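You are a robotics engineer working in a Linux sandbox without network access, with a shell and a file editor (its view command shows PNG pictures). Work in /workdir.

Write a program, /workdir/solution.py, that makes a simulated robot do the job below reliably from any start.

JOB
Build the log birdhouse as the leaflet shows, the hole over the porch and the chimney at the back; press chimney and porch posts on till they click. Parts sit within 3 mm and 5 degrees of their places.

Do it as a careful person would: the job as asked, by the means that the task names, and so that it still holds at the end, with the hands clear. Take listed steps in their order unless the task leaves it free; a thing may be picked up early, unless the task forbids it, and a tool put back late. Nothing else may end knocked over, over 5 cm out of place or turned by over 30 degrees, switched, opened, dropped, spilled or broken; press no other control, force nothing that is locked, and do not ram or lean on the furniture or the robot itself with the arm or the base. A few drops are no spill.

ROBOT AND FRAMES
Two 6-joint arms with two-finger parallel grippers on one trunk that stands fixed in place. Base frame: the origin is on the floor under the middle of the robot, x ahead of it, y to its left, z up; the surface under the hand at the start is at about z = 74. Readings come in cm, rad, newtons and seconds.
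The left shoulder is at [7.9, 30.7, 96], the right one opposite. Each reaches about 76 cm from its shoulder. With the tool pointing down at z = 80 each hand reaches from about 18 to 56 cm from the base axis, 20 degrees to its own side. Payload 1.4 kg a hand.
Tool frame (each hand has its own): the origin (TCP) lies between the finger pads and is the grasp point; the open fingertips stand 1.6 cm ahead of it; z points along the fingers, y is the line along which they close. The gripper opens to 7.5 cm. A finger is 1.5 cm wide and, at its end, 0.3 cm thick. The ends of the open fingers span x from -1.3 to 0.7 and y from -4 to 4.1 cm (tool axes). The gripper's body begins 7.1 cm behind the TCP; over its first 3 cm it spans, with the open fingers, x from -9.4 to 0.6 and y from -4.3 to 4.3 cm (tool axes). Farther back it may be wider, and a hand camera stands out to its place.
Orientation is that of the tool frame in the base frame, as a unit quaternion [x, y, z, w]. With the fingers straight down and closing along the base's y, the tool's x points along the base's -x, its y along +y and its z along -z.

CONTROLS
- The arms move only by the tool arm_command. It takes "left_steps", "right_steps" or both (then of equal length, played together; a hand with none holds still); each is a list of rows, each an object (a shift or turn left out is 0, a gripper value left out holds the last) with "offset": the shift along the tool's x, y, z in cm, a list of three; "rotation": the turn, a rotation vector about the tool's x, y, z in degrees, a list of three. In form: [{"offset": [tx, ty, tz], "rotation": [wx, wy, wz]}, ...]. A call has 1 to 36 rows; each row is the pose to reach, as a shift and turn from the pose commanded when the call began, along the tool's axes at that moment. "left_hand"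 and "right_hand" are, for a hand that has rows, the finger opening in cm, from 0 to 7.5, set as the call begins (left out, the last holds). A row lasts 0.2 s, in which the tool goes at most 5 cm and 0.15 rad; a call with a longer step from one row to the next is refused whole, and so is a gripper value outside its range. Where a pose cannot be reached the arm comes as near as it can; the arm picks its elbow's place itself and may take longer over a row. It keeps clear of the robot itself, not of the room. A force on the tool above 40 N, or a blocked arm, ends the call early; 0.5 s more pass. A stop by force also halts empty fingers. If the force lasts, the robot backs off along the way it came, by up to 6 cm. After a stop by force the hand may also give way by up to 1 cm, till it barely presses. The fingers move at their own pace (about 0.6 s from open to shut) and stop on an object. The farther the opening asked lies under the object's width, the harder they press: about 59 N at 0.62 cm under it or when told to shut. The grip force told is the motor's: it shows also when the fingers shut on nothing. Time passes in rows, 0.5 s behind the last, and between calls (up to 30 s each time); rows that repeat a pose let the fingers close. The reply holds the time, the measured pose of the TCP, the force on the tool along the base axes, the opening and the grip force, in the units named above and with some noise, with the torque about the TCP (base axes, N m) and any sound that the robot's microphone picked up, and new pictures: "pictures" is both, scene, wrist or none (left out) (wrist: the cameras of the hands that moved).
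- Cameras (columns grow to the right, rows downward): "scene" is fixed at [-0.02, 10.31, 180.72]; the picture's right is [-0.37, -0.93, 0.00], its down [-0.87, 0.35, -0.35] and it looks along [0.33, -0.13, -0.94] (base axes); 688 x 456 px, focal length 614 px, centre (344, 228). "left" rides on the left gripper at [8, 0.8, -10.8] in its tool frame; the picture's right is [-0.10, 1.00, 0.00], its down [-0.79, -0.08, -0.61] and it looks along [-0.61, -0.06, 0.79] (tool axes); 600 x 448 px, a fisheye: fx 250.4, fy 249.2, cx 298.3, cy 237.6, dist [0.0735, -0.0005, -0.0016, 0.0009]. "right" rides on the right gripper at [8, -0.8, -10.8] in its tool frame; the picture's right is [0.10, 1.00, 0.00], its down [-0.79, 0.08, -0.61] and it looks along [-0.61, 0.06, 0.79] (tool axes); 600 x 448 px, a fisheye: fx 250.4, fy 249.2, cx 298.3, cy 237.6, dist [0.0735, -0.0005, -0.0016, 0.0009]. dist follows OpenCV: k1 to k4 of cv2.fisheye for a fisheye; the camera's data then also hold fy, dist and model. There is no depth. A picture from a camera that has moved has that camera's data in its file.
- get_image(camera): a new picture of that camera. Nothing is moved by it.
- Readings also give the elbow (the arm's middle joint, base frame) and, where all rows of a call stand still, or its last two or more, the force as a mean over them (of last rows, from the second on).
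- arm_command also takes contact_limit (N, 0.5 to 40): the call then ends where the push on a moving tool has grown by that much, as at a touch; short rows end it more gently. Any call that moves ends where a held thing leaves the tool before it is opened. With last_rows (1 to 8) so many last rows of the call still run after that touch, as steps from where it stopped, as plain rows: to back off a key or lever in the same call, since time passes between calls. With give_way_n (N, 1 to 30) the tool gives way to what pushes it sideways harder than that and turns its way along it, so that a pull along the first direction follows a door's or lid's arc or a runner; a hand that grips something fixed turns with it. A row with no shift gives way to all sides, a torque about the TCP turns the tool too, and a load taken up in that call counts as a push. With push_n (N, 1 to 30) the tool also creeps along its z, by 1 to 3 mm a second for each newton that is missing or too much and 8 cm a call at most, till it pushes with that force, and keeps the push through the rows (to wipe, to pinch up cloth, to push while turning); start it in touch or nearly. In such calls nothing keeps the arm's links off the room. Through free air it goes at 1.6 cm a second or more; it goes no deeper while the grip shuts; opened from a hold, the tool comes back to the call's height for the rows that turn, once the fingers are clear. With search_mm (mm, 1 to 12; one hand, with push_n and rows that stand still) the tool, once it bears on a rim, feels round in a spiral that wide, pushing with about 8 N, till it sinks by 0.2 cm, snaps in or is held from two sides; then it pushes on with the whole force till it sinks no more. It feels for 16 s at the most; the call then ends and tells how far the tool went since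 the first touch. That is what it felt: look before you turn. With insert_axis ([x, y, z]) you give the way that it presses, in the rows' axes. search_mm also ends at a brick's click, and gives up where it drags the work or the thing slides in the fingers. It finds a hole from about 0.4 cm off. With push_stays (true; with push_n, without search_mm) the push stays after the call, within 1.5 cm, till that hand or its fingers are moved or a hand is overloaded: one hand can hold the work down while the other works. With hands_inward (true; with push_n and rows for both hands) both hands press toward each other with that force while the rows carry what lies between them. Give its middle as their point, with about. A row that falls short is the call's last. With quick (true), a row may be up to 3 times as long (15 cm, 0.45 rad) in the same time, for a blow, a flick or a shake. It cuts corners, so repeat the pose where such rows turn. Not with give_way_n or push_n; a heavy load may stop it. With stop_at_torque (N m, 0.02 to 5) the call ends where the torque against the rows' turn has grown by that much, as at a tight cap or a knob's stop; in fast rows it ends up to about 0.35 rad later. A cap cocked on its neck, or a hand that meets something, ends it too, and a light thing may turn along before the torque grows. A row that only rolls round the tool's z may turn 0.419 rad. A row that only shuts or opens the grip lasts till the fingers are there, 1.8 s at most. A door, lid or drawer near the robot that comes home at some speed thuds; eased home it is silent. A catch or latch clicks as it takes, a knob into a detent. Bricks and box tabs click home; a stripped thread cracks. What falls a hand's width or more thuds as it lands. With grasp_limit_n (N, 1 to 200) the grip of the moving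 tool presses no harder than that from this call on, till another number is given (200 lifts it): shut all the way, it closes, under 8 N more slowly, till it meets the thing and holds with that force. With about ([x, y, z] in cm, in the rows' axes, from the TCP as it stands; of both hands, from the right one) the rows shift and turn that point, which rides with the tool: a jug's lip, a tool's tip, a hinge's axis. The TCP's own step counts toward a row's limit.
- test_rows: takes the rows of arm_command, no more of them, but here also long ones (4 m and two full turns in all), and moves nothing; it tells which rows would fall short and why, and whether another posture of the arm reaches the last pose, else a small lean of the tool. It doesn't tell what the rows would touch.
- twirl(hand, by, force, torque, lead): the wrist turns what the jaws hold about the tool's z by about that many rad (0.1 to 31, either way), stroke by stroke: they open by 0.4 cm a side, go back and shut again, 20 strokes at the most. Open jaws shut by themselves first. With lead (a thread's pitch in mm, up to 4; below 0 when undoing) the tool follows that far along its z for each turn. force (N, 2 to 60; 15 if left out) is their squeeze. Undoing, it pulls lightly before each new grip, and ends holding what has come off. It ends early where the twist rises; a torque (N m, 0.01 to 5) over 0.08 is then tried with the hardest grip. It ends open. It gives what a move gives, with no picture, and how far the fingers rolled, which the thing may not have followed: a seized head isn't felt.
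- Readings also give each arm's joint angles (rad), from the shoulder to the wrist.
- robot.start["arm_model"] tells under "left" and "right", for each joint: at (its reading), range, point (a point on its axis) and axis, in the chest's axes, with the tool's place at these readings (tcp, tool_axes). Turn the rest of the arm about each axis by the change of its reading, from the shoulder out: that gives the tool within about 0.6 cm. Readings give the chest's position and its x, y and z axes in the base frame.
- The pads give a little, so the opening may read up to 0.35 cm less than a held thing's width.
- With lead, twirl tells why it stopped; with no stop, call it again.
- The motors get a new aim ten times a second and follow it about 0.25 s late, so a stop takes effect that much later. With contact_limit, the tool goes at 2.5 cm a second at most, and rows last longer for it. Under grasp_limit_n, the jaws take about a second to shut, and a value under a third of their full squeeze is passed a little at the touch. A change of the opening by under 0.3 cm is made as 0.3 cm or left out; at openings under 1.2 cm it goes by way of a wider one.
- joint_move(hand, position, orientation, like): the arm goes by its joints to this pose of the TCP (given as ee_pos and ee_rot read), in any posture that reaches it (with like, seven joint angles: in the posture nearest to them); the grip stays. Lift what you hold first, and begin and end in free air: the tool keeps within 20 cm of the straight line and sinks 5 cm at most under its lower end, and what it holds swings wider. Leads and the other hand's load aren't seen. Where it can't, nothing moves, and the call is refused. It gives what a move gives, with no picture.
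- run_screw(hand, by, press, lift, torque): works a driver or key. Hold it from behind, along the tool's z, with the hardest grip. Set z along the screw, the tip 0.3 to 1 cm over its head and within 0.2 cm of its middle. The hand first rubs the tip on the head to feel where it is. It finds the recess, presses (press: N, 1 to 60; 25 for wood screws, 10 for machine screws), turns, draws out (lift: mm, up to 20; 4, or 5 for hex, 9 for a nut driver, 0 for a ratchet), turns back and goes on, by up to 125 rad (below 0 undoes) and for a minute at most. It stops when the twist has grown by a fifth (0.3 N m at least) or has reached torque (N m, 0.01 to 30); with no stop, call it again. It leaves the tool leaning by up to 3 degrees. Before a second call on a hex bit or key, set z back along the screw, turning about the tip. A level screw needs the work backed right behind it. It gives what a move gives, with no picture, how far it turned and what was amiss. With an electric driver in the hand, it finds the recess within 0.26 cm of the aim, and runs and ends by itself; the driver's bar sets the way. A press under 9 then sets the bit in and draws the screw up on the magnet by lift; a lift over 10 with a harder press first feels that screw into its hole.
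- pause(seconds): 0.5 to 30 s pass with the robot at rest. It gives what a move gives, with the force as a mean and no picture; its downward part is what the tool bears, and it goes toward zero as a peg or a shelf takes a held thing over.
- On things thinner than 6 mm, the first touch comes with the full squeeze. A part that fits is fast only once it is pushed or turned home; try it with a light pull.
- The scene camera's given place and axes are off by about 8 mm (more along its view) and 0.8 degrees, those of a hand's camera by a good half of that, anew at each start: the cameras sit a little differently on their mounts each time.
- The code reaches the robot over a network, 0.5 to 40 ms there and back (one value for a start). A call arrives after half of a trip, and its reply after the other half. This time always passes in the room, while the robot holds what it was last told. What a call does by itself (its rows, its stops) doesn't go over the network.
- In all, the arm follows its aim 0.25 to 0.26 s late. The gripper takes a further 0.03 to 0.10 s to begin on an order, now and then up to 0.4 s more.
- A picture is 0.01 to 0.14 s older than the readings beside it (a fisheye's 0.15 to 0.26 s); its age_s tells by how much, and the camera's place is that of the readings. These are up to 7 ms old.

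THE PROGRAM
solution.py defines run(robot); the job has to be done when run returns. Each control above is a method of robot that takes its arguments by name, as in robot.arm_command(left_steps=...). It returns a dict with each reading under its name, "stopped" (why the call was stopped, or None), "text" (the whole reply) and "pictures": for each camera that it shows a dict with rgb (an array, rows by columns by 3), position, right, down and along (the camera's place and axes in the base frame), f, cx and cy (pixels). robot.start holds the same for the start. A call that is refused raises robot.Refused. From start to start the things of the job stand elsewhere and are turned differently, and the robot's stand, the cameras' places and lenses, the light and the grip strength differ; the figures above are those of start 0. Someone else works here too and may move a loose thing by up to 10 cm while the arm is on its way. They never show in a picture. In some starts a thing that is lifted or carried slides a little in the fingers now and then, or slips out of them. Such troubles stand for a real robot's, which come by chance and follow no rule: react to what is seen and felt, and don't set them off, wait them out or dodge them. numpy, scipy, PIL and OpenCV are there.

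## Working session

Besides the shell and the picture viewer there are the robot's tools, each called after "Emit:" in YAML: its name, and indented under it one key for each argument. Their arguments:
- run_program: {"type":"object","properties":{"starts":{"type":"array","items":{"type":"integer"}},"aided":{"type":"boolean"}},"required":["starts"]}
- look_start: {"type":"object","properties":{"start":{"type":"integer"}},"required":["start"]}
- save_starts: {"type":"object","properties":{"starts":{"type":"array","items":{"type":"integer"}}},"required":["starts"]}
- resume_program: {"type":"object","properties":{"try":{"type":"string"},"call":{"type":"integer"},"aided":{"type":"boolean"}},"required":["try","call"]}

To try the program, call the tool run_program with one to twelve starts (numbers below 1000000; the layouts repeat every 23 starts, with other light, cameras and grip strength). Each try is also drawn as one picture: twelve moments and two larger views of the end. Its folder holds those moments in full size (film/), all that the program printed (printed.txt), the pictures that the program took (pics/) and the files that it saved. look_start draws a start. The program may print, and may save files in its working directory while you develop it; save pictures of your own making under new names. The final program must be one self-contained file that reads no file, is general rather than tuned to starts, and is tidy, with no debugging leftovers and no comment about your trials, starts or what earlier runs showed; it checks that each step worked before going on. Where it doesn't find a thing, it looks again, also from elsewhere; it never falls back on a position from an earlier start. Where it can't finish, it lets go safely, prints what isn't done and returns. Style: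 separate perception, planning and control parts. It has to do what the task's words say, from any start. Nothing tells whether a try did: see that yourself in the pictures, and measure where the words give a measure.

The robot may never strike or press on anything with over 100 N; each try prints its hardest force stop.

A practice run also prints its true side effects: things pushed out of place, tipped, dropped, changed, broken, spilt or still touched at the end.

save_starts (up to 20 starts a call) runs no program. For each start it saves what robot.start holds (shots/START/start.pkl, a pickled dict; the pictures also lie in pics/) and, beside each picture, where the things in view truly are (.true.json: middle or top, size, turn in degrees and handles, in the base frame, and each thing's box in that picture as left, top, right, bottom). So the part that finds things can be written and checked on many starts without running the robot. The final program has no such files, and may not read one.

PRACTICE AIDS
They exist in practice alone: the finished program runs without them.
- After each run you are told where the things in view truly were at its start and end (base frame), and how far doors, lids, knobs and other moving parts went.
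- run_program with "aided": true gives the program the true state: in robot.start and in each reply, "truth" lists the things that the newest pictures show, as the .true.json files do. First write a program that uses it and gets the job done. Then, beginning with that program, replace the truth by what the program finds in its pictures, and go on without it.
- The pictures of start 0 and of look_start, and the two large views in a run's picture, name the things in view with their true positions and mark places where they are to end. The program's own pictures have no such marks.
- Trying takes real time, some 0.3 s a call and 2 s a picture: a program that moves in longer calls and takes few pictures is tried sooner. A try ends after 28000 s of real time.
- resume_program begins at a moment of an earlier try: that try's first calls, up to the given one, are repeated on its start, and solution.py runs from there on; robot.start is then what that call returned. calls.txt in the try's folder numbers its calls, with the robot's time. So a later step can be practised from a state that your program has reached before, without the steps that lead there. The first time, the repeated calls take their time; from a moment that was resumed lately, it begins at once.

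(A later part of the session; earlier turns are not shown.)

```bash
cd /workdir; sed -n 1,345p src/70_job.py
```

```text
# =============================================================================
# The job
# =============================================================================

# The left hand's poses for looking over the table: x, y, z, yaw, pitch, lean. The right hand mirrors them.
SURVEY = [(36, 12, 96, -25, -2, 0), (43, 9, 94, -35, 8, 0), (28, 9, 93, -40, -15, 0), (40, 6, 94, -50, 25, 0),
          (43, 12, 95, 15, 0, -12), (40, 18, 95, -80, 12, -2), (38, 22, 96, -25, 8, 25), (47, 25, 94, -5, 3, 0),
          (30, 26, 92, 0, -20, 0), (41, 40, 95, -10, -5, 0), (41, 37, 96, -70, -10, 0)]
PARK = (27, 37, 100, 0, 0, 0)
# One picture leaves the depth uncertain, so further tries at a seat aim nearer to the camera or farther from it.
DOWEL_PROBES, PEG_PROBES = (0.0, 0.0, 0.15, -0.15, 0.0), (0.2, 0.5, 0.2, -0.1, 0.35, 0.75, 0.05, -0.4)
PRESSES = (12, 18, 24, 30, 35)  # newtons, tried in turn till the click comes
# For a part that sits too high: how wide it is swayed, and what share of its tilt is taken out to load its high end.
NUDGES = [(0.4, 0.7), (0.55, 1.1), (0.7, 0.7), (0.55, 1.5), (0.7, 0.0)]


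def mirrored(model, x, y, z, yaw, pitch, lean):
    return aim((x, y * model.outward, z), yaw * model.outward, pitch, lean * model.outward)


class Builder:
    """Keeps track of the house and the loose parts, and builds seat by seat."""

    def __init__(self, robot):
        arms = [Arm(robot, side) for side in SIDES]
        self.arms, self.models = {arm.model: arm for arm in arms}, [arm.model for arm in arms]
        self.start_views = [View(arm.model, robot.start, robot.start["pictures"][arm.side]) for arm in arms]
        self.floor = self.ground = None
        self.built, self.loose = {}, []         # parts by their seats, and parts on the table
        self.ghosts, self.leads = [], []        # lost parts as last seen, and places to look for them
        self.confirmed = []                     # parts that seemed to have gone but were found in the same place
        self.attempt, self.failed = None, []    # the hold being tried, and those that did not work
        self.stuck, self.too_high = [], []      # parts that can't be put aside, and seats whose parts stay too high
        self.sited = self.postponed = False     # whether the floor stands within reach, or moving it has to wait
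        self.house_moved = self.house_seen = self.survey_due = False
        self.surveys, self.vain_searches, self.tries = 0, 0, Counter()

    @property
    def house(self):
        return [self.floor, *self.built.values()] if self.floor else []

    @property
    def room(self):
        return Room(self.house + self.loose, self.ground, self.failed, self.ghosts)

    @property
    def todo(self):
        return [seat for seat in SEATS if seat not in self.built]

    @property
    def missing(self):
        at_hand = self.loose + [arm.held for arm in self.arms.values() if arm.held]
        return Counter(seat.kind for seat in self.todo) - Counter(thing.kind for thing in at_hand)

    def other(self, arm):
        return next(other for other in self.arms.values() if other is not arm)

    def room_for(self, arm):
        """The room that an arm moves in; the other arm is part of it unless it is parked."""
        other = self.other(arm)
        standing = [] if other.parked else [StandingArm(Limb(other.model, other.opening, other.held), other.tool)]
        return self.room.with_(*standing)

    def house_at(self, floor_pose):
        return [thing.at(floor_pose @ inverse(self.floor.pose) @ thing.pose) for thing in self.house]

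    def move_house(self, floor_pose):
        for thing in self.built.values():
            thing.pose = floor_pose @ inverse(self.floor.pose) @ thing.pose
        self.floor.pose = floor_pose

    # ---- Getting about ------------------------------------------------------

    def try_travel(self, arm, tool, opening=None):
        """Takes one hand to a pose by a clear way, with the other one parked; False if there is none."""
        self.park(self.other(arm))
        return self._travel(arm, tool, opening)

    def _travel(self, arm, tool, opening=None):
        limb = Limb(arm.model, max(arm.opening, opening or 0), arm.held)
        route = plan_route(limb, self.room_for(arm), arm.tool, tool, loaded=bool(arm.held))
        if route is None or not arm.can_follow(route):
            return False
        arm.parked = False
        arm.follow(route, opening)
        return True

    def travel(self, arm, tool, opening=None):
        if not self.try_travel(arm, tool, opening):
            raise Trouble(f"the {arm.side} hand has no clear way")

    def park(self, arm):
        if not arm.parked and not self._travel(arm, mirrored(arm.model, *PARK)):
            raise Trouble(f"the {arm.side} hand has no clear way back")
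        arm.parked = True

    # ---- Looking ------------------------------------------------------------

    def survey(self):
        """Views of the whole table from both hands, each time from somewhat other places."""
        views, offset = [], 2.5 * np.sin(2 * self.surveys)
        self.surveys, self.survey_due = self.surveys + 1, False
        for model, arm in self.arms.items():
            for row in SURVEY:
                tools = raised(shift(offset, offset) @ mirrored(model, *row), np.array([0.0, 4.0, 8.0]))
                clear = self.room.clearance(tools, Limb(model, WIDEST))[:, 0] > 1.5
                tools = tools[clear & (model.angles_for(tools)[1] > 0)]
                if len(tools) and self.try_travel(arm, tools[0], WIDEST):
                    views.append(arm.look())
        return views

    def look_at(self, place, distance=24, count=2, suits=lambda eye: True):
        """Views of a place from different directions, by the arm that is better placed."""
        for model in sorted(self.models, key=lambda m: norm(place - m.base) + 8 * self.arms[m].parked
                            + 50 * bool(self.arms[m].held)):
            arm, views, tools = self.arms[model], [], look_poses(model, self.room, place, distance)
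            eyes = [(tool @ model.mount())[:3, 3] for tool in tools]
            for tool, eye in [(tool, eye) for tool, eye in zip(tools, eyes) if suits(eye)][:60]:
                fresh = all(unit(eye - place) @ unit(view.eye - place) < 0.88 for view in views)
                if fresh and len(views) < count and self.try_travel(arm, tool, None if arm.held else WIDEST):
                    views.append(arm.look())
            if views:
                return views
        return []

    def get_bearings(self):
        """Calibrates both arms on the kit and finds all its parts."""
        self.floor, self.loose, information = None, [], []
        for view in self.start_views:
            arm = self.arms[view.model]
            arm.model.errors = ArmModel.EXPECTED.copy()
            self.park(arm)
            arm.set_opening(2.5)
            information.append(measure_mount(arm.model, [view, arm.look()]))
        views = self.survey()
        self.floor = Calibration(self.models, information).run(views)
        if self.floor is None:
            raise Trouble("the birdhouse floor is not found")
        self.search(views)

    def search(self, views):
        """Finds the parts that are not accounted for, looking closer wherever there is a sign of one."""
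        leads, self.leads, visited, first = self.leads, [], [], self.ground is None
        for _ in range(10):
            places = list(leads)
            if views:
                found, doubtful = find_parts(views, self.missing, self.room.things, None if first else self.ground)
                self.loose += found
                self.confirmed += [thing for thing in found for ghost in self.ghosts
                                   if ghost.kind is thing.kind and norm(ghost.middle - thing.middle) < 1]
                self.ghosts = [ghost for ghost in self.ghosts if self.missing[ghost.kind]]
                ground = Ground(views, self.room.things)
                self.ground = ground if first else self.ground
                signs = likely_places(ground, doubtful, self.missing, self.room.things) if self.missing else []
                places += [place for place in signs if self.ground.lookup(self.ground.stray_area, place)]
            places = [place for place in places if all(norm(place - other) > 7 for other in visited)]
            if not self.missing or not places:
                return
            visited.append(places[0])
            fresh = self.look_at(places[0], 28 if self.missing[ROOF] else 22)
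            self.forget_moved(fresh)
            views = views + fresh

    def search_everywhere(self):
        views = self.survey()
        self.forget_moved(views)
        self.search(views)
        for seat in self.open_seats():
            if self.missing[seat.kind]:
                self.vain_searches += 1
                raise Trouble(f"a {seat.kind.name} is not found")
        self.vain_searches = 0

    def must_search(self):
        """Whether a part for this step of the leaflet is missing. If it stays so, the one at hand goes on first."""
        kinds = {seat.kind for seat in self.open_seats()}
        can_go_on = self.vain_searches >= 3 and any(thing.kind in kinds for thing in self.loose)
        return self.survey_due or any(self.missing[kind] for kind in kinds) and not can_go_on

    def forget_moved(self, views):
        """Strikes the loose parts that the views do not show where they were."""
        for thing in list(self.loose):
            others = self.room.without(thing).things
            near = [view for view in best_views(views, thing, others, 2) if norm(view.eye - thing.middle) < 35]
            fit = Fit(near, [thing], others, ON_TABLE * (0.3, 0.3, 1, 1, 1, 0.3), restarts=6)
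            if fit.count > 0.12 * len(thing.shape.points):
                absent = fit.support < 0.45 and support_for(near, thing, others) < 0.55
                if absent or thing.kind in LOGS and fit.support < 0.9 and other_length(near, thing, others):
                    self.forget(thing)

    def check_surroundings(self, view, but=None):
        """Notices loose parts that are no longer where they were."""
        held = self.arms[view.model].held
        room = self.room.with_(held.at(view.tool @ held.pose)) if held else self.room
        for thing in self.loose:
            if thing not in [but, *self.confirmed] and has_gone(view, thing, room.without(thing).things):
                self.lose(thing)

    def forget(self, thing):
        self.loose.remove(thing)
        self.ghosts.append(thing)

    def lose(self, thing):
        self.forget(thing)
        raise Lost(f"a {thing.kind.name} is not where it was", thing.middle)

    def locate_house(self, view, others=()):
        """The floor's pose as this view shows it; less proof will do if the house has only just been seen."""
        fit = sight_house(view, self.house, self.loose + list(others))
        if fit.support < (0.33 if self.house_seen else 0.5):
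            raise HouseMoved("the house does not look as expected")
        self.house_seen = True
        self.move_house(level(self.floor.at(fit.pose)))
        return fit.pose

    def find_house(self):
        """Looks for the house from afar, after it has been moved."""
        for distance in (30, 36):
            for view in self.look_at(self.floor.pose[:3, 3] + (0, 0, 3), distance):
                fit = refind_house(view, self.house, self.loose)
                if fit:
                    self.house_moved, self.house_seen = False, True
                    return self.move_house(level(self.floor.at(fit.pose)))
        raise Trouble("the house is not found again")

    # ---- Handling parts -----------------------------------------------------

    def grasp(self, arm, tool, width, further=(), up=(0, 0, 1)):
        """Comes down on a grip from above and shuts the fingers, unless they land on something."""
        high, low = pose(p=np.outer((1.8, 0.6), up)) @ tool
        arm.glide(high, step=0.6)
        unloaded = arm.borne
        for goal in (low, tool, *further):
            arm.learn_lag()
            arm.glide(goal)
            if arm.tool[Z, 3] > goal[Z, 3] + 0.6 or arm.borne > unloaded + 9:
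                return False
        arm.set_opening(0)
        return 0.55 * min(width, 2.0) < arm.opening < width + 0.35

    def see_loose(self, views, thing, hold):
        """The pose of a loose part as the first view shows it, if the hold planned for it still suits."""
        view, room = views[0], self.room.without(thing)
        self.check_surroundings(view, but=thing)
        fit = (BrickMatch(views, hold.thing, room.things) if thing.kind is CHIMNEY else
               sight_part(view, hold.thing, room.things))
        seen = thing.at(fit.pose, thing.propped)
        if fit.support < 0.5 or thing.kind in LOGS and fit.support < 0.9 and other_length([view], seen, room.things):
            self.lose(thing)
        thing.pose = among_neighbours(view, seen, self.house, room.without(*self.house).things)
        thing.pose = thing.pose if thing.propped else level(thing)
        distance, angle = gap(thing.pose, hold.thing.pose)
        clear = room.clearance((thing.pose @ hold.grip)[None], Limb(hold.model, hold.opening))[0, 0]
        if distance > 1.0 or angle > 8 * DEG or clear < -0.2:
            raise Changed(f"the {thing.kind.name} lies otherwise than planned for")
        return fit.pose

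    def pick(self, thing, hold):
        """Looks at a loose part once more, then takes it up."""
        arm, self.attempt, self.house_seen = self.arms[hold.model], hold, False
        hover, extra = raised(hold.tool, HOVER), []
        if thing.kind is CHIMNEY:
            last_eye = (hover @ arm.model.mount())[:3, 3]
            extra = self.look_at(thing.middle, 19, 1, lambda eye: complements(eye, last_eye, thing))
        self.travel(arm, hover, hold.opening)
        seen = self.see_loose([arm.look()] + extra, thing, hold)
        tool = seen @ hold.grip
        into_notch = [seen @ shift(z=-0.4) @ hold.grip] if hold.width == LOG_END and on_its_side(thing) else []
        if not self.grasp(arm, tool, hold.width, into_notch):
            arm.set_opening(hold.opening)
            arm.glide(raised(tool, HOVER), step=1)
            self.failed.append(hold)
            self.survey_due = True
            self.lose(thing)
        self.loose.remove(thing)
        arm.held, arm.grip_width = thing.at(inverse(hold.grip)), arm.opening
        arm.glide(raised(tool, HOVER), step=0.8)
        return arm

    def see_held(self, arm, view):
        """The part in the hand, where this view shows it; less proof will do if that is where it was."""
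        fit = sight_held(view, arm.held)
        distance, angle = gap(fit.pose, view.tool @ arm.held.pose)
        if fit.support < (0.25 if distance < 0.4 and angle < 3 * DEG else 0.45):
            raise Trouble(f"the {arm.held.kind.name} is not seen in the hand")
        arm.held.pose = inverse(view.tool) @ fit.pose
        return arm.held.at(fit.pose)

    def set_down(self, arm, hold):
        """Puts the held part on the table and sees where it has come to lie."""
        self.attempt = hold
        self.travel(arm, raised(hold.tool, HOVER))
        view = arm.look()
        self.check_surroundings(view)
        tool = hold.tool
        if arm.held.kind in LOGS + GABLES and hold.width > 1.5:
            with contextlib.suppress(Trouble):
                tool = hold.thing.pose @ inverse(self.see_held(arm, view).pose) @ view.tool
        arm.glide(raised(tool, 1.0), step=0.6)
        arm.learn_lag()
        arm.glide(raised(tool, -0.05))
        arm.set_opening(hold.opening)
        arm.held = None
        arm.glide(raised(tool, HOVER), step=0.8)
        fit = sight_part(arm.look(), hold.thing.at(level(hold.thing)), self.room.things)
        if fit.support < 0.6:
            raise Lost(f"the {hold.thing.kind.name} did not stay where it was put", hold.thing.middle)
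        self.loose.append(hold.thing.at(level(hold.thing.at(fit.pose))))

    def put_down(self, arm):
        hold = plan_put_down(arm.model, self.room, arm.held, arm.grip_width + 0.12, arm.tool)
        if hold is None:
            raise Trouble(f"there is no place to put down the {arm.held.kind.name}")
        self.set_down(arm, hold)

    def carry_out(self, move):
        arm = self.pick(move.thing, move.take)
        if move.give:
            self.set_down(arm, move.give)

    def change_hands(self, giver):
        """Holds up a gable that is gripped by a corner, and takes it from above with the other hand."""
        taker, name = self.other(giver), giver.held.kind.name
        plan = plan_change_of_hands(self.room, giver.model, taker.model, giver.held, giver.grip_width)
        if plan is None:
            raise Trouble(f"there is no room to pass the {name} to the other hand")
        offer, hold = plan
        self.travel(giver, offer)
        self.attempt, gable = hold, giver.held.at(giver.tool @ giver.held.pose)
        if not self._travel(taker, gable.pose @ shift(z=HOVER) @ hold.grip, hold.opening):
            raise Trouble(f"the {taker.side} hand has no clear way to the other one")
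        fit = sight_offered(taker.look(), gable)
        if fit.support < 0.5:
            raise Trouble(f"the {name} is not seen in the other hand")
        taker.glide(fit.pose @ shift(z=HOVER) @ hold.grip)
        if not self.grasp(taker, fit.pose @ hold.grip, hold.width, up=fit.pose[:3, Z]):
            raise Trouble(f"the {name} is not caught by the {taker.side} hand")
        giver.set_opening(giver.grip_width + 1.5)
        taker.held, taker.grip_width, giver.held = gable.at(inverse(hold.grip)), taker.opening, None
        giver.glide(giver.tool @ shift(z=-DRAW_BACK), step=0.6)
        self.park(giver)

    # ---- Bringing the floor within reach --------------------------------------

    def prepare_site(self):
```

```bash
cd /workdir; sed -n 345,650p src/70_job.py; cat src/60_control.py
```

```text
    def prepare_site(self):
        """Slides the floor to where the arms reach all the seats, once what is in the way has been put aside."""
        choice = choose_site(self.models, self.room, self.house, self.todo, self.stuck)
        if choice is None:
            raise NotYet("there is no place where the arms reach all round the house")
        site, movers = choice
        way = floor_way(self.floor.pose, site)
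        for thing in (thing for thing in movers if thing not in self.stuck):
            room = self.room.with_(bulk(house_before(last_seat(thing.kind), site), 1.0))
            takes = find_holds(self.models, self.room, thing)
            move = plan_stopover(self.models, room, thing, takes, {}, [self.floor.at(where) for where in way] + [thing])
            if move is None:
                self.stuck.append(thing)
                return
            self.carry_out(move)
        if max(gap(site, self.floor.pose)) < 0.01:
            self.sited = True
        elif any(in_floors_way(way, thing, spare=0.3) for thing in self.loose):
            raise NotYet("the floor's way can't be cleared")
        else:
            self.slide_floor(site)

    def slide_floor(self, site):
        """Grips the house, slides it toward a site and sees where it has got to."""
        hold, way = plan_slide(self.models, self.room, self.house, site)
        if hold is None:
            raise NotYet("no hand can get hold of the floor")
        self.attempt, self.house_seen = hold, False
        arm, grip = self.arms[hold.model], inverse(self.floor.pose) @ hold.tool
        rise = TABLE + DOWEL_TOP + 2.5 - hold.tool[Z, 3]
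        self.travel(arm, raised(hold.tool, rise), hold.opening)
        view = arm.look()
        self.check_surroundings(view)
        seen = self.locate_house(view)
        if gap(seen, way[0])[0] > 1.5:
            raise Changed("the floor stands otherwise than planned for")
        if self.grasp(arm, seen @ grip, hold.width):
            arm.slide(floor_way(self.floor.pose, way[-1], 30) @ inverse(self.floor.pose) @ raised(seen, 0.15) @ grip)
            self.move_house(level(self.floor.at(arm.tool @ inverse(grip))))
        self.house_seen = False
        arm.set_opening(hold.opening)
        arm.glide(raised(arm.tool, rise), step=0.8)
        self.locate_house(arm.look())

    # ---- Building -----------------------------------------------------------

    def open_seats(self):
        """The seats of the leaflet's first step that is not done."""
        return next(seats for seats in ([seat for seat in step if seat not in self.built] for step in LEAFLET) if seats)

    def fill(self, seats):
        """Makes the next move toward filling one of the seats; a part that lies on another goes first."""
        for seat, propped_only in itertools.product(seats, (True, False)):
            candidates = [thing for thing in self.loose if thing.kind is seat.kind and thing.propped >= propped_only]
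            move, final = plan_delivery(self.models, self.room, candidates, seat.on(self.floor.pose), seat.entry + 2.2)
            if final:
                return self.insert(self.pick(move.thing, move.take), seat, move.give)
            if move:
                return self.carry_out(move)
        self.make_way(seats[0])

    def make_way(self, seat):
        """Moves a loose part that keeps the hands from a seat or from its part; failing that, the house."""
        goal, rise = seat.on(self.floor.pose), seat.entry + 2.2
        tests = [(goal, lambda room: firm_holds(self.models, room, goal, rise))]
        tests += [(thing, lambda room, thing=thing: plan_delivery(self.models, room, [thing], goal, rise)[0])
                  for thing in self.loose if thing.kind is seat.kind]
        for target, is_free in tests:
            move = None if is_free(self.room) else plan_unblocking(self.models, self.room, self.loose, target, is_free)
            if move:
                return self.carry_out(move)
        self.sited, self.survey_due = False, True
        raise Trouble(f"there is no way to bring a {seat.kind.name} to its place")

    def hand_over(self, arm):
        """Goes on with a part that is still in the hand: to the other hand, to its seat, or else to the table."""
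        try:
            self.see_held(arm, arm.look())
        except Trouble:
            return self.put_down(arm)
        if held_by_corner(arm.held):
            return self.change_hands(arm)
        for seat in (seat for seat in self.open_seats() if seat.kind is arm.held.kind and (self.sited or self.built)):
            hold = hold_as_it_is(arm.model, self.room, arm.held, arm.grip_width + 0.12, seat.on(self.floor.pose),
                                 seat.entry + 2.2)
            if hold and not self.room.reluctance(arm.model, hold.tool):
                return self.insert(arm, seat, hold)
        self.put_down(arm)

    def take_aim(self, arm, seat, place):
        """Where the held part should go and where it is, from one picture of both the part and the house."""
        view = arm.look()
        part = self.see_held(arm, view)
        house = self.house_at(self.locate_house(view, [part]))
        bearer = house.pop(self.house.index(self.built.get(seat.bearer, self.floor)))
        return sight_closely(view, bearer, house + [part]) @ place, part

    def line_up(self, arm, seat, place, planned, nearer):
        """Brings the held part just over its dowels or peg, so much nearer to the camera than they seem to be.

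        Returns the tool pose that seats it.
        """
        tool, probe = planned, pose(p=nearer * unit(planned[:3, X] * (1, 1, 0)))
        for height in (1.0, 0.6, 0.6, 0.6):
            tool, before = probe @ self.take_aim(arm, seat, place)[0] @ inverse(arm.held.pose), tool
            distance, angle = gap(tool, before)
            if height < 1 and distance < 0.25 and angle < 1.5 * DEG:
                break
            if distance > 0.8 or angle > 4 * DEG:
                goal = seat.on(self.floor.pose)
                if not hold_as_it_is(arm.model, self.room, arm.held, arm.grip_width, goal, seat.entry):
                    raise Trouble(f"the {seat.kind.name} has slid too far in the hand")
                arm.glide(raised(tool, seat.entry + 1.6))
            arm.glide(raised(tool, seat.entry + height + 0.3))
            arm.learn_lag()
            arm.glide(raised(tool, seat.entry + height))
        arm.settle(raised(tool, seat.entry + 0.3))
        return tool

    def way_home(self, arm, seat, place):
        """The shift that would seat the held part; None unless it is seen to be on its dowels or peg."""
        goal, part = self.take_aim(arm, seat, place)
        aside, above = misfit(part, goal)
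        upright = part.pose[:3, Z] @ goal[:3, Z] > np.cos(10 * DEG)
        if upright and above < seat.entry - (0.3 if seat.clicks else 0.4) and aside < seat.leeway:
            return goal[:3, 3] - part.pose[:3, 3]
        return None

    def thread(self, arm, seat, place, tool):
        """Lowers the lined-up part to its seat, and looks on the way whether it has gone on."""
        arm.glide(raised(tool, seat.entry - 1.0), step=0.2)
        if arm.clicked:
            return True
        way = self.way_home(arm, seat, place)
        if way is None:
            return False
        way[:2] *= 0.0 if seat.clicks else 0.25 / max(norm(way[:2]), 0.25)
        tool = pose(p=way) @ arm.tool
        if seat.kind in LOGS:
            arm.sway_down(raised(tool, -0.2), 1.1, 0.3)
        else:
            arm.glide(raised(tool, -0.1), step=0.5)
        return self.press_home(arm, seat, place) if seat.clicks else arm.tool[Z, 3] < tool[Z, 3] + 0.6

    def press_home(self, arm, seat, place):
        """Presses the part down harder and harder till it clicks; False if it is seen to be off its peg."""
        for force in PRESSES:
            if not arm.clicked:
                if force > PRESSES[0] and self.way_home(arm, seat, place) is None:
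                    return False
                arm.press_down((arm.read @ arm.held.pose)[:3, 3], force)
        if not arm.clicked:
            raise Trouble(f"the {seat.kind.name} does not click and needs a new grip")
        return True

    def insert(self, arm, seat, hold):
        """Puts the held part on its seat, lets go and makes sure that it sits."""
        self.attempt, arm.clicked = hold, False
        bearer_pose = self.floor.pose @ seat.bearer.pose if seat.bearer else self.floor.pose
        place, tool = inverse(bearer_pose) @ hold.thing.pose, hold.tool
        probes = PEG_PROBES if seat.clicks else DOWEL_PROBES
        self.travel(arm, raised(tool, seat.entry + 2.2))
        for _ in range(5):
            tool = self.line_up(arm, seat, place, tool, probes[self.tries[seat] % len(probes)])
            self.tries[seat] += 1
            if self.thread(arm, seat, place, tool):
                return self.let_go(arm, seat, hold.opening)
            arm.glide(raised(tool, seat.entry + 1.6))
        raise Trouble(f"the {seat.kind.name} does not go on")

    def let_go(self, arm, seat, opening):
        """Leaves the part on its seat. If it is seen to sit too high, it is taken again and worked down."""
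        tool, arm.held, self.built[seat] = arm.tool, None, seat.on(self.floor.pose)
        for sway, share in NUDGES + [(None, None)]:
            arm.set_opening(opening)
            arm.glide(raised(tool, seat.entry + 2.2), step=1.0)
            height, tilt = self.inspect_seat(arm.look(), seat)
            if height < (0.13 if seat.kind in LOGS else 0.4) or seat.clicks:
                break
            if sway is None:
                self.too_high.append(seat)
            elif self.grasp(arm, tool, arm.grip_width):
                levelled = pose(Rotation.from_rotvec(-share * tilt).as_matrix() @ tool[:3, :3], tool[:3, 3])
                arm.sway_down(raised(levelled, -0.6), 1.2, sway)

    def inspect_seat(self, view, seat):
        """How much too high a part lies that has been put on the house, and its tilt as a rotation vector."""
        part = self.built[seat]
        floor_pose = self.locate_house(view)
        house, goal = self.house_at(floor_pose), seat.on(floor_pose)
        del house[self.house.index(part)]
        fit = Fit([view], [goal], house, PLAY * (2, 2, 4, 8, 8, 4), MEDIUM, restarts=6)
        if seat is ROOF_SEAT and fit.support > 0.5:
            part.pose = self.floor.pose @ inverse(floor_pose) @ fit.pose
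        if fit.support < 0.4:
            raise Lost(f"the {seat.kind.name} is not seen on its seat", self.built.pop(seat).middle)
        return misfit(part.at(fit.pose), goal.pose)[1], np.cross(goal.pose[:3, Z], fit.pose[:3, Z])

    # ---- The course of the work -----------------------------------------------

    def step(self):
        """Does the one thing that is due."""
        self.attempt = None
        holder = next((arm for arm in self.arms.values() if arm.held), None)
        if self.ground is None:
            self.get_bearings()
        elif self.house_moved:
            self.find_house()
        elif self.leads:
            self.search([])
        elif holder:
            self.hand_over(holder)
        elif self.must_search():
            self.search_everywhere()
        elif not self.sited and not self.postponed:
            self.prepare_site()
        else:
            self.stuck, self.postponed = [], False
            self.fill(self.open_seats())

    def recover(self, trouble):
        """Gets the hands clear after a setback and notes what has to be looked into."""
        if isinstance(trouble, Lost):
            self.leads.append(trouble.place)
        elif isinstance(trouble, HouseMoved):
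            self.house_moved = True
        elif isinstance(trouble, NotYet):
            self.postponed = True
        elif self.attempt and not isinstance(trouble, Changed):
            self.failed.append(self.attempt)
        for arm in sorted(self.arms.values(), key=lambda arm: -arm.tool[Z, 3]):
            if not arm.parked:
                self.get_clear(arm)

    def get_clear(self, arm):
        """Lifts a hand straight up out of the work, and notices if it has lost its part."""
        arm.stand_still()
        if arm.held and not arm.grips_something:
            self.leads.append(np.r_[apply(arm.tool, arm.held.middle)[:2], TABLE + 1])
            arm.held = None
        elif not arm.held and arm.squeezes:
            arm.set_opening(arm.opening + 1.2)
        tools = raised(arm.tool, np.arange(0, 13.0))
        tools = tools[np.cumprod(arm.model.angles_for(tools)[1] > 0) > 0]
        if len(tools):
            clear = self.room_for(arm).clearance(tools, Limb(arm.model, arm.opening, arm.held))[:, 0]
            merit = np.minimum(clear, 1.4) + 0.001 * np.minimum(tools[:, Z, 3], TABLE + 9)
            arm.glide(tools[merit.argmax()], step=0.6)

    def advance(self):
        """Takes steps till one more part is in place; False if that does not come about."""
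        left, setbacks = len(self.todo), 0
        for _ in range(40):
            try:
                self.step()
            except Exception as trouble:    # also a fit or a plan that breaks down on poor data
                print(f"Setback: {trouble}.")
                setbacks += 1
                with contextlib.suppress(Trouble):
                    self.recover(trouble)
            if len(self.todo) < left or setbacks > 10:
                break
        return len(self.todo) < left

    def release_low(self, arm):
        """Lowers a part for which there is no better place till it all but touches something, and lets go."""
        tools = raised(arm.tool, -np.arange(0, 40, 0.5))
        clear = self.room.clearance(tools, Limb(arm.model, arm.opening + 1.2, arm.held))[:, 0] > 0
        count = np.cumprod(clear & (arm.model.angles_for(tools)[1] > 0)).sum()
        arm.glide(tools[max(count - 1, 0)], step=0.6)
        arm.set_opening(arm.opening + 1.2)
        arm.held = None
        self.get_clear(arm)

    def withdraw(self, arm):
        """Puts down whatever a hand still holds and takes it away."""
        for set_free in (self.put_down, self.put_down, self.release_low):
            try:
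                if arm.held:
                    set_free(arm)
                return self.park(arm)
            except Trouble:
                with contextlib.suppress(Trouble):
                    self.get_clear(arm)

    def report(self):
        left = Counter(seat.kind.name for seat in self.todo)
        lines = [f"Not in place: {count} x {name}." for name, count in left.items()]
        lines += [f"A {seat.kind.name} still sat too high when it was let go." for seat in self.too_high]
        return "\n".join(lines) or "The birdhouse is built."


def run(robot):
    builder = Builder(robot)
    try:
        while builder.todo:
            if not builder.advance():
                print("The work gets no further.")
                break
    finally:
        for arm in builder.arms.values():
            builder.withdraw(arm)
        print(builder.report())
# =============================================================================
# Control: moving one arm
# =============================================================================

def eased(count):
    """Shares of a way that starts and ends softly."""
    shares = np.arange(1, count + 1) / count
    return shares * shares * (3 - 2 * shares)


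class Arm:
    """Turns true tool poses into rows for one arm, and reports what it feels and sees."""

    def __init__(self, robot, side):
        self.robot, self.side, self.reply = robot, side, robot.start
        self.model = ArmModel(robot.start, side)
        self.commanded, self.trim = self.read, np.eye(4)
        self.held, self.grip_width, self.parked, self.clicked = None, 0.0, False, False

    @property
    def read(self):
        return read_pose(self.reply, self.side)

    @property
    def tool(self):
        return self.model.true_pose(self.read)

    @property
    def opening(self):
        return self.reply[self.side + "_width"]

    @property
    def borne(self):
        """The upward force on the hand."""
        return self.reply[self.side + "_ft_force"][Z]

    @property
    def grips_something(self):
        return self.opening > 0.5 * self.grip_width

    @property
    def squeezes(self):
        return self.reply[self.side + "_grasp_force"] > 5

    def _rows(self, commands):
        twists, last = to_twist(inverse(self.commanded) @ np.array(commands)), np.zeros(3)
        for rotation in twists[:, 3:]:
            other_way = rotation - 2 * np.pi * unit(rotation)
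            last = rotation[:] = min(rotation.copy(), other_way, key=lambda option: norm(option - last))
        return {self.side + "_steps": [{"offset": t[:3].tolist(), "rotation": (t[3:] / DEG).tolist()} for t in twists]}

    def _heed(self, reply):
        self.reply = reply
        self.clicked |= any(sound in reply["text"].partition("heard:")[2] for sound in ("snap", "click"))

    def play(self, commands, opening=None):
        """Sends poses as the arm reads them; raises Trouble if the arm is stopped on the way."""
        hand = {} if opening is None else {self.side + "_hand": float(min(opening, WIDEST))}
        while commands:
            count = max(np.cumprod(gap(self.commanded, np.array(commands[:36]))[1] < 3.0).sum(), 1)
            part, commands = commands[:count], commands[count:]
            try:
                self._heed(self.robot.arm_command(**self._rows(part), **hand))
            except self.robot.Refused as refusal:
                raise Trouble(f"the {self.side} arm refused to move: {refusal}") from refusal
            self.commanded = part[-1]
            reason = self.reply["stopped"] or "out of reach" in self.reply["text"] and "out of reach"
            if reason:
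                self.relax()
                raise Trouble(f"the {self.side} arm stopped: {reason}")

    def relax(self):
        """Makes the present pose the command, so that the arm presses on nothing."""
        self.commanded, self.trim = self.read, np.eye(4)
        with contextlib.suppress(self.robot.Refused):
            self._heed(self.robot.joint_move(
                hand=self.side, position=self.reply[self.side + "_ee_pos"],
                orientation=self.reply[self.side + "_ee_rot"], like=self.reply[self.side + "_joint angles"]))

    def can_reach(self, postures):
        """Asks the robot whether it can take these postures, one after the other."""
        tools = self.model.chain(postures[::-(len(postures) // 37 + 1)][::-1])[0]
        try:
            return "fall short" not in self.robot.test_rows(**self._rows(tools))["text"]
        except self.robot.Refused:
            return True

    def can_follow(self, corners):
        return self.can_reach(np.vstack([joint_line(self.model, a, b, 12)[1:] for a, b in zip(corners, corners[1:])]))

    def follow(self, corners, opening=None):
        """Travels through postures, easing into and out of each, and comes to rest."""
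        commands, last = [], self.model.solve(self.commanded)[0]
        for corner in corners[1:]:
            for count in itertools.count(3):
                way = self.model.chain(last + np.outer(np.r_[0, eased(count)], corner - last))[0]
                distance, angle = gap(way[:-1], way[1:])
                if distance.max() < 4.0 and angle.max() < 0.135:
                    break
            commands, last = commands + list(way[1:]), corner
        self.trim = np.eye(4)
        self.play(commands + commands[-1:] * 2, opening)

    def _command_for(self, tools):
        return self.model.chain(self.model.angles_for(tools)[0])[0] @ self.trim

    def glide(self, tool, step=0.35, rest=1):
        """Goes straight to a true tool pose, step cm in each row."""
        goal = self._command_for(tool)
        distance, angle = gap(self.commanded, goal)
        count = int(max(distance, 10 * angle) / step) + 1
        self.play(list(between(self.commanded, goal, np.arange(1, count + 1) / count)) + [goal] * rest)

    def sway_down(self, tool, height, width):
        """Sinks the last bit to a pose in small circles, so that edges slip past each other."""
        self.glide(raised(tool, height), step=0.5, rest=0)
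        shares = np.arange(1, 22) / 21
        across, size = unit(tool[:3, Y] * (1, 1, 0)), width * np.minimum(1, 7 * (1 - shares))
        offsets = (np.outer(size * np.sin(7 * np.pi * shares), across)
                   + np.outer(0.6 * size * np.cos(7 * np.pi * shares), np.cross(across, (0, 0, 1))))
        self.play(list(self._command_for(raised(pose(p=offsets) @ tool, height * (1 - shares)))))

    def learn_lag(self):
        """From now on, glides make up for how far the arm rests off its command."""
        self.trim = inverse(self.read) @ self.commanded

    def settle(self, tool, tolerance=0.05):
        """Glides to a pose and nudges the soft joints till they are there."""
        self.glide(tool)
        for _ in range(5):
            miss = to_twist(inverse(self.tool) @ tool)
            if norm((tool[:3, 3] - self.tool[:3, 3]) * (1, 1, 0.5)) < tolerance and norm(miss[3:]) < 0.4 * DEG:
                break
            self.trim = self.trim @ from_twist(miss)
            self.glide(tool, rest=0)

    def slide(self, tools):
        """Moves through true tool poses, easing in and out, about 3 cm a second."""
        way = self._command_for(tools)
        distance, angle = gap(way[:-1], way[1:])
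        places = eased(int((distance.sum() + 15 * angle.sum()) / 0.6) + 3) * (len(way) - 1.001)
        self.play([between(way[int(p)], way[int(p) + 1], [p % 1])[0] for p in places])

    def press_down(self, point, force):
        """Presses down on a point of the held part and eases off again.

        Where the command for that would run into the robot's body, the push slants toward the fingers' way.
        """
        forces, ahead = force * np.r_[eased(9), 1, 1, 1, 1 - eased(7), 0], unit(self.read[:3, Z] * (1, 1, 0))
        angles = self.model.solve(self.commanded)[0]
        for slant in (0.0, 0.2, 0.4):
            postures = self.model.pressing(angles, point, slant * ahead - (0, 0, 1), forces)
            if self.can_reach(postures[[4, 8]]):
                break
        with contextlib.suppress(Trouble):
            self.play(list(self.model.chain(postures)[0]))

    def stand_still(self):
        """Lets the arm come to rest and gets fresh readings."""
        self.trim = np.eye(4)
        self.play([self.commanded] * 3)

    def set_opening(self, opening):
        self.play([self.commanded] * 2, opening)

    def look(self):
        return View(self.model, self.reply, self.robot.get_image(camera=self.side)["pictures"][self.side])
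```

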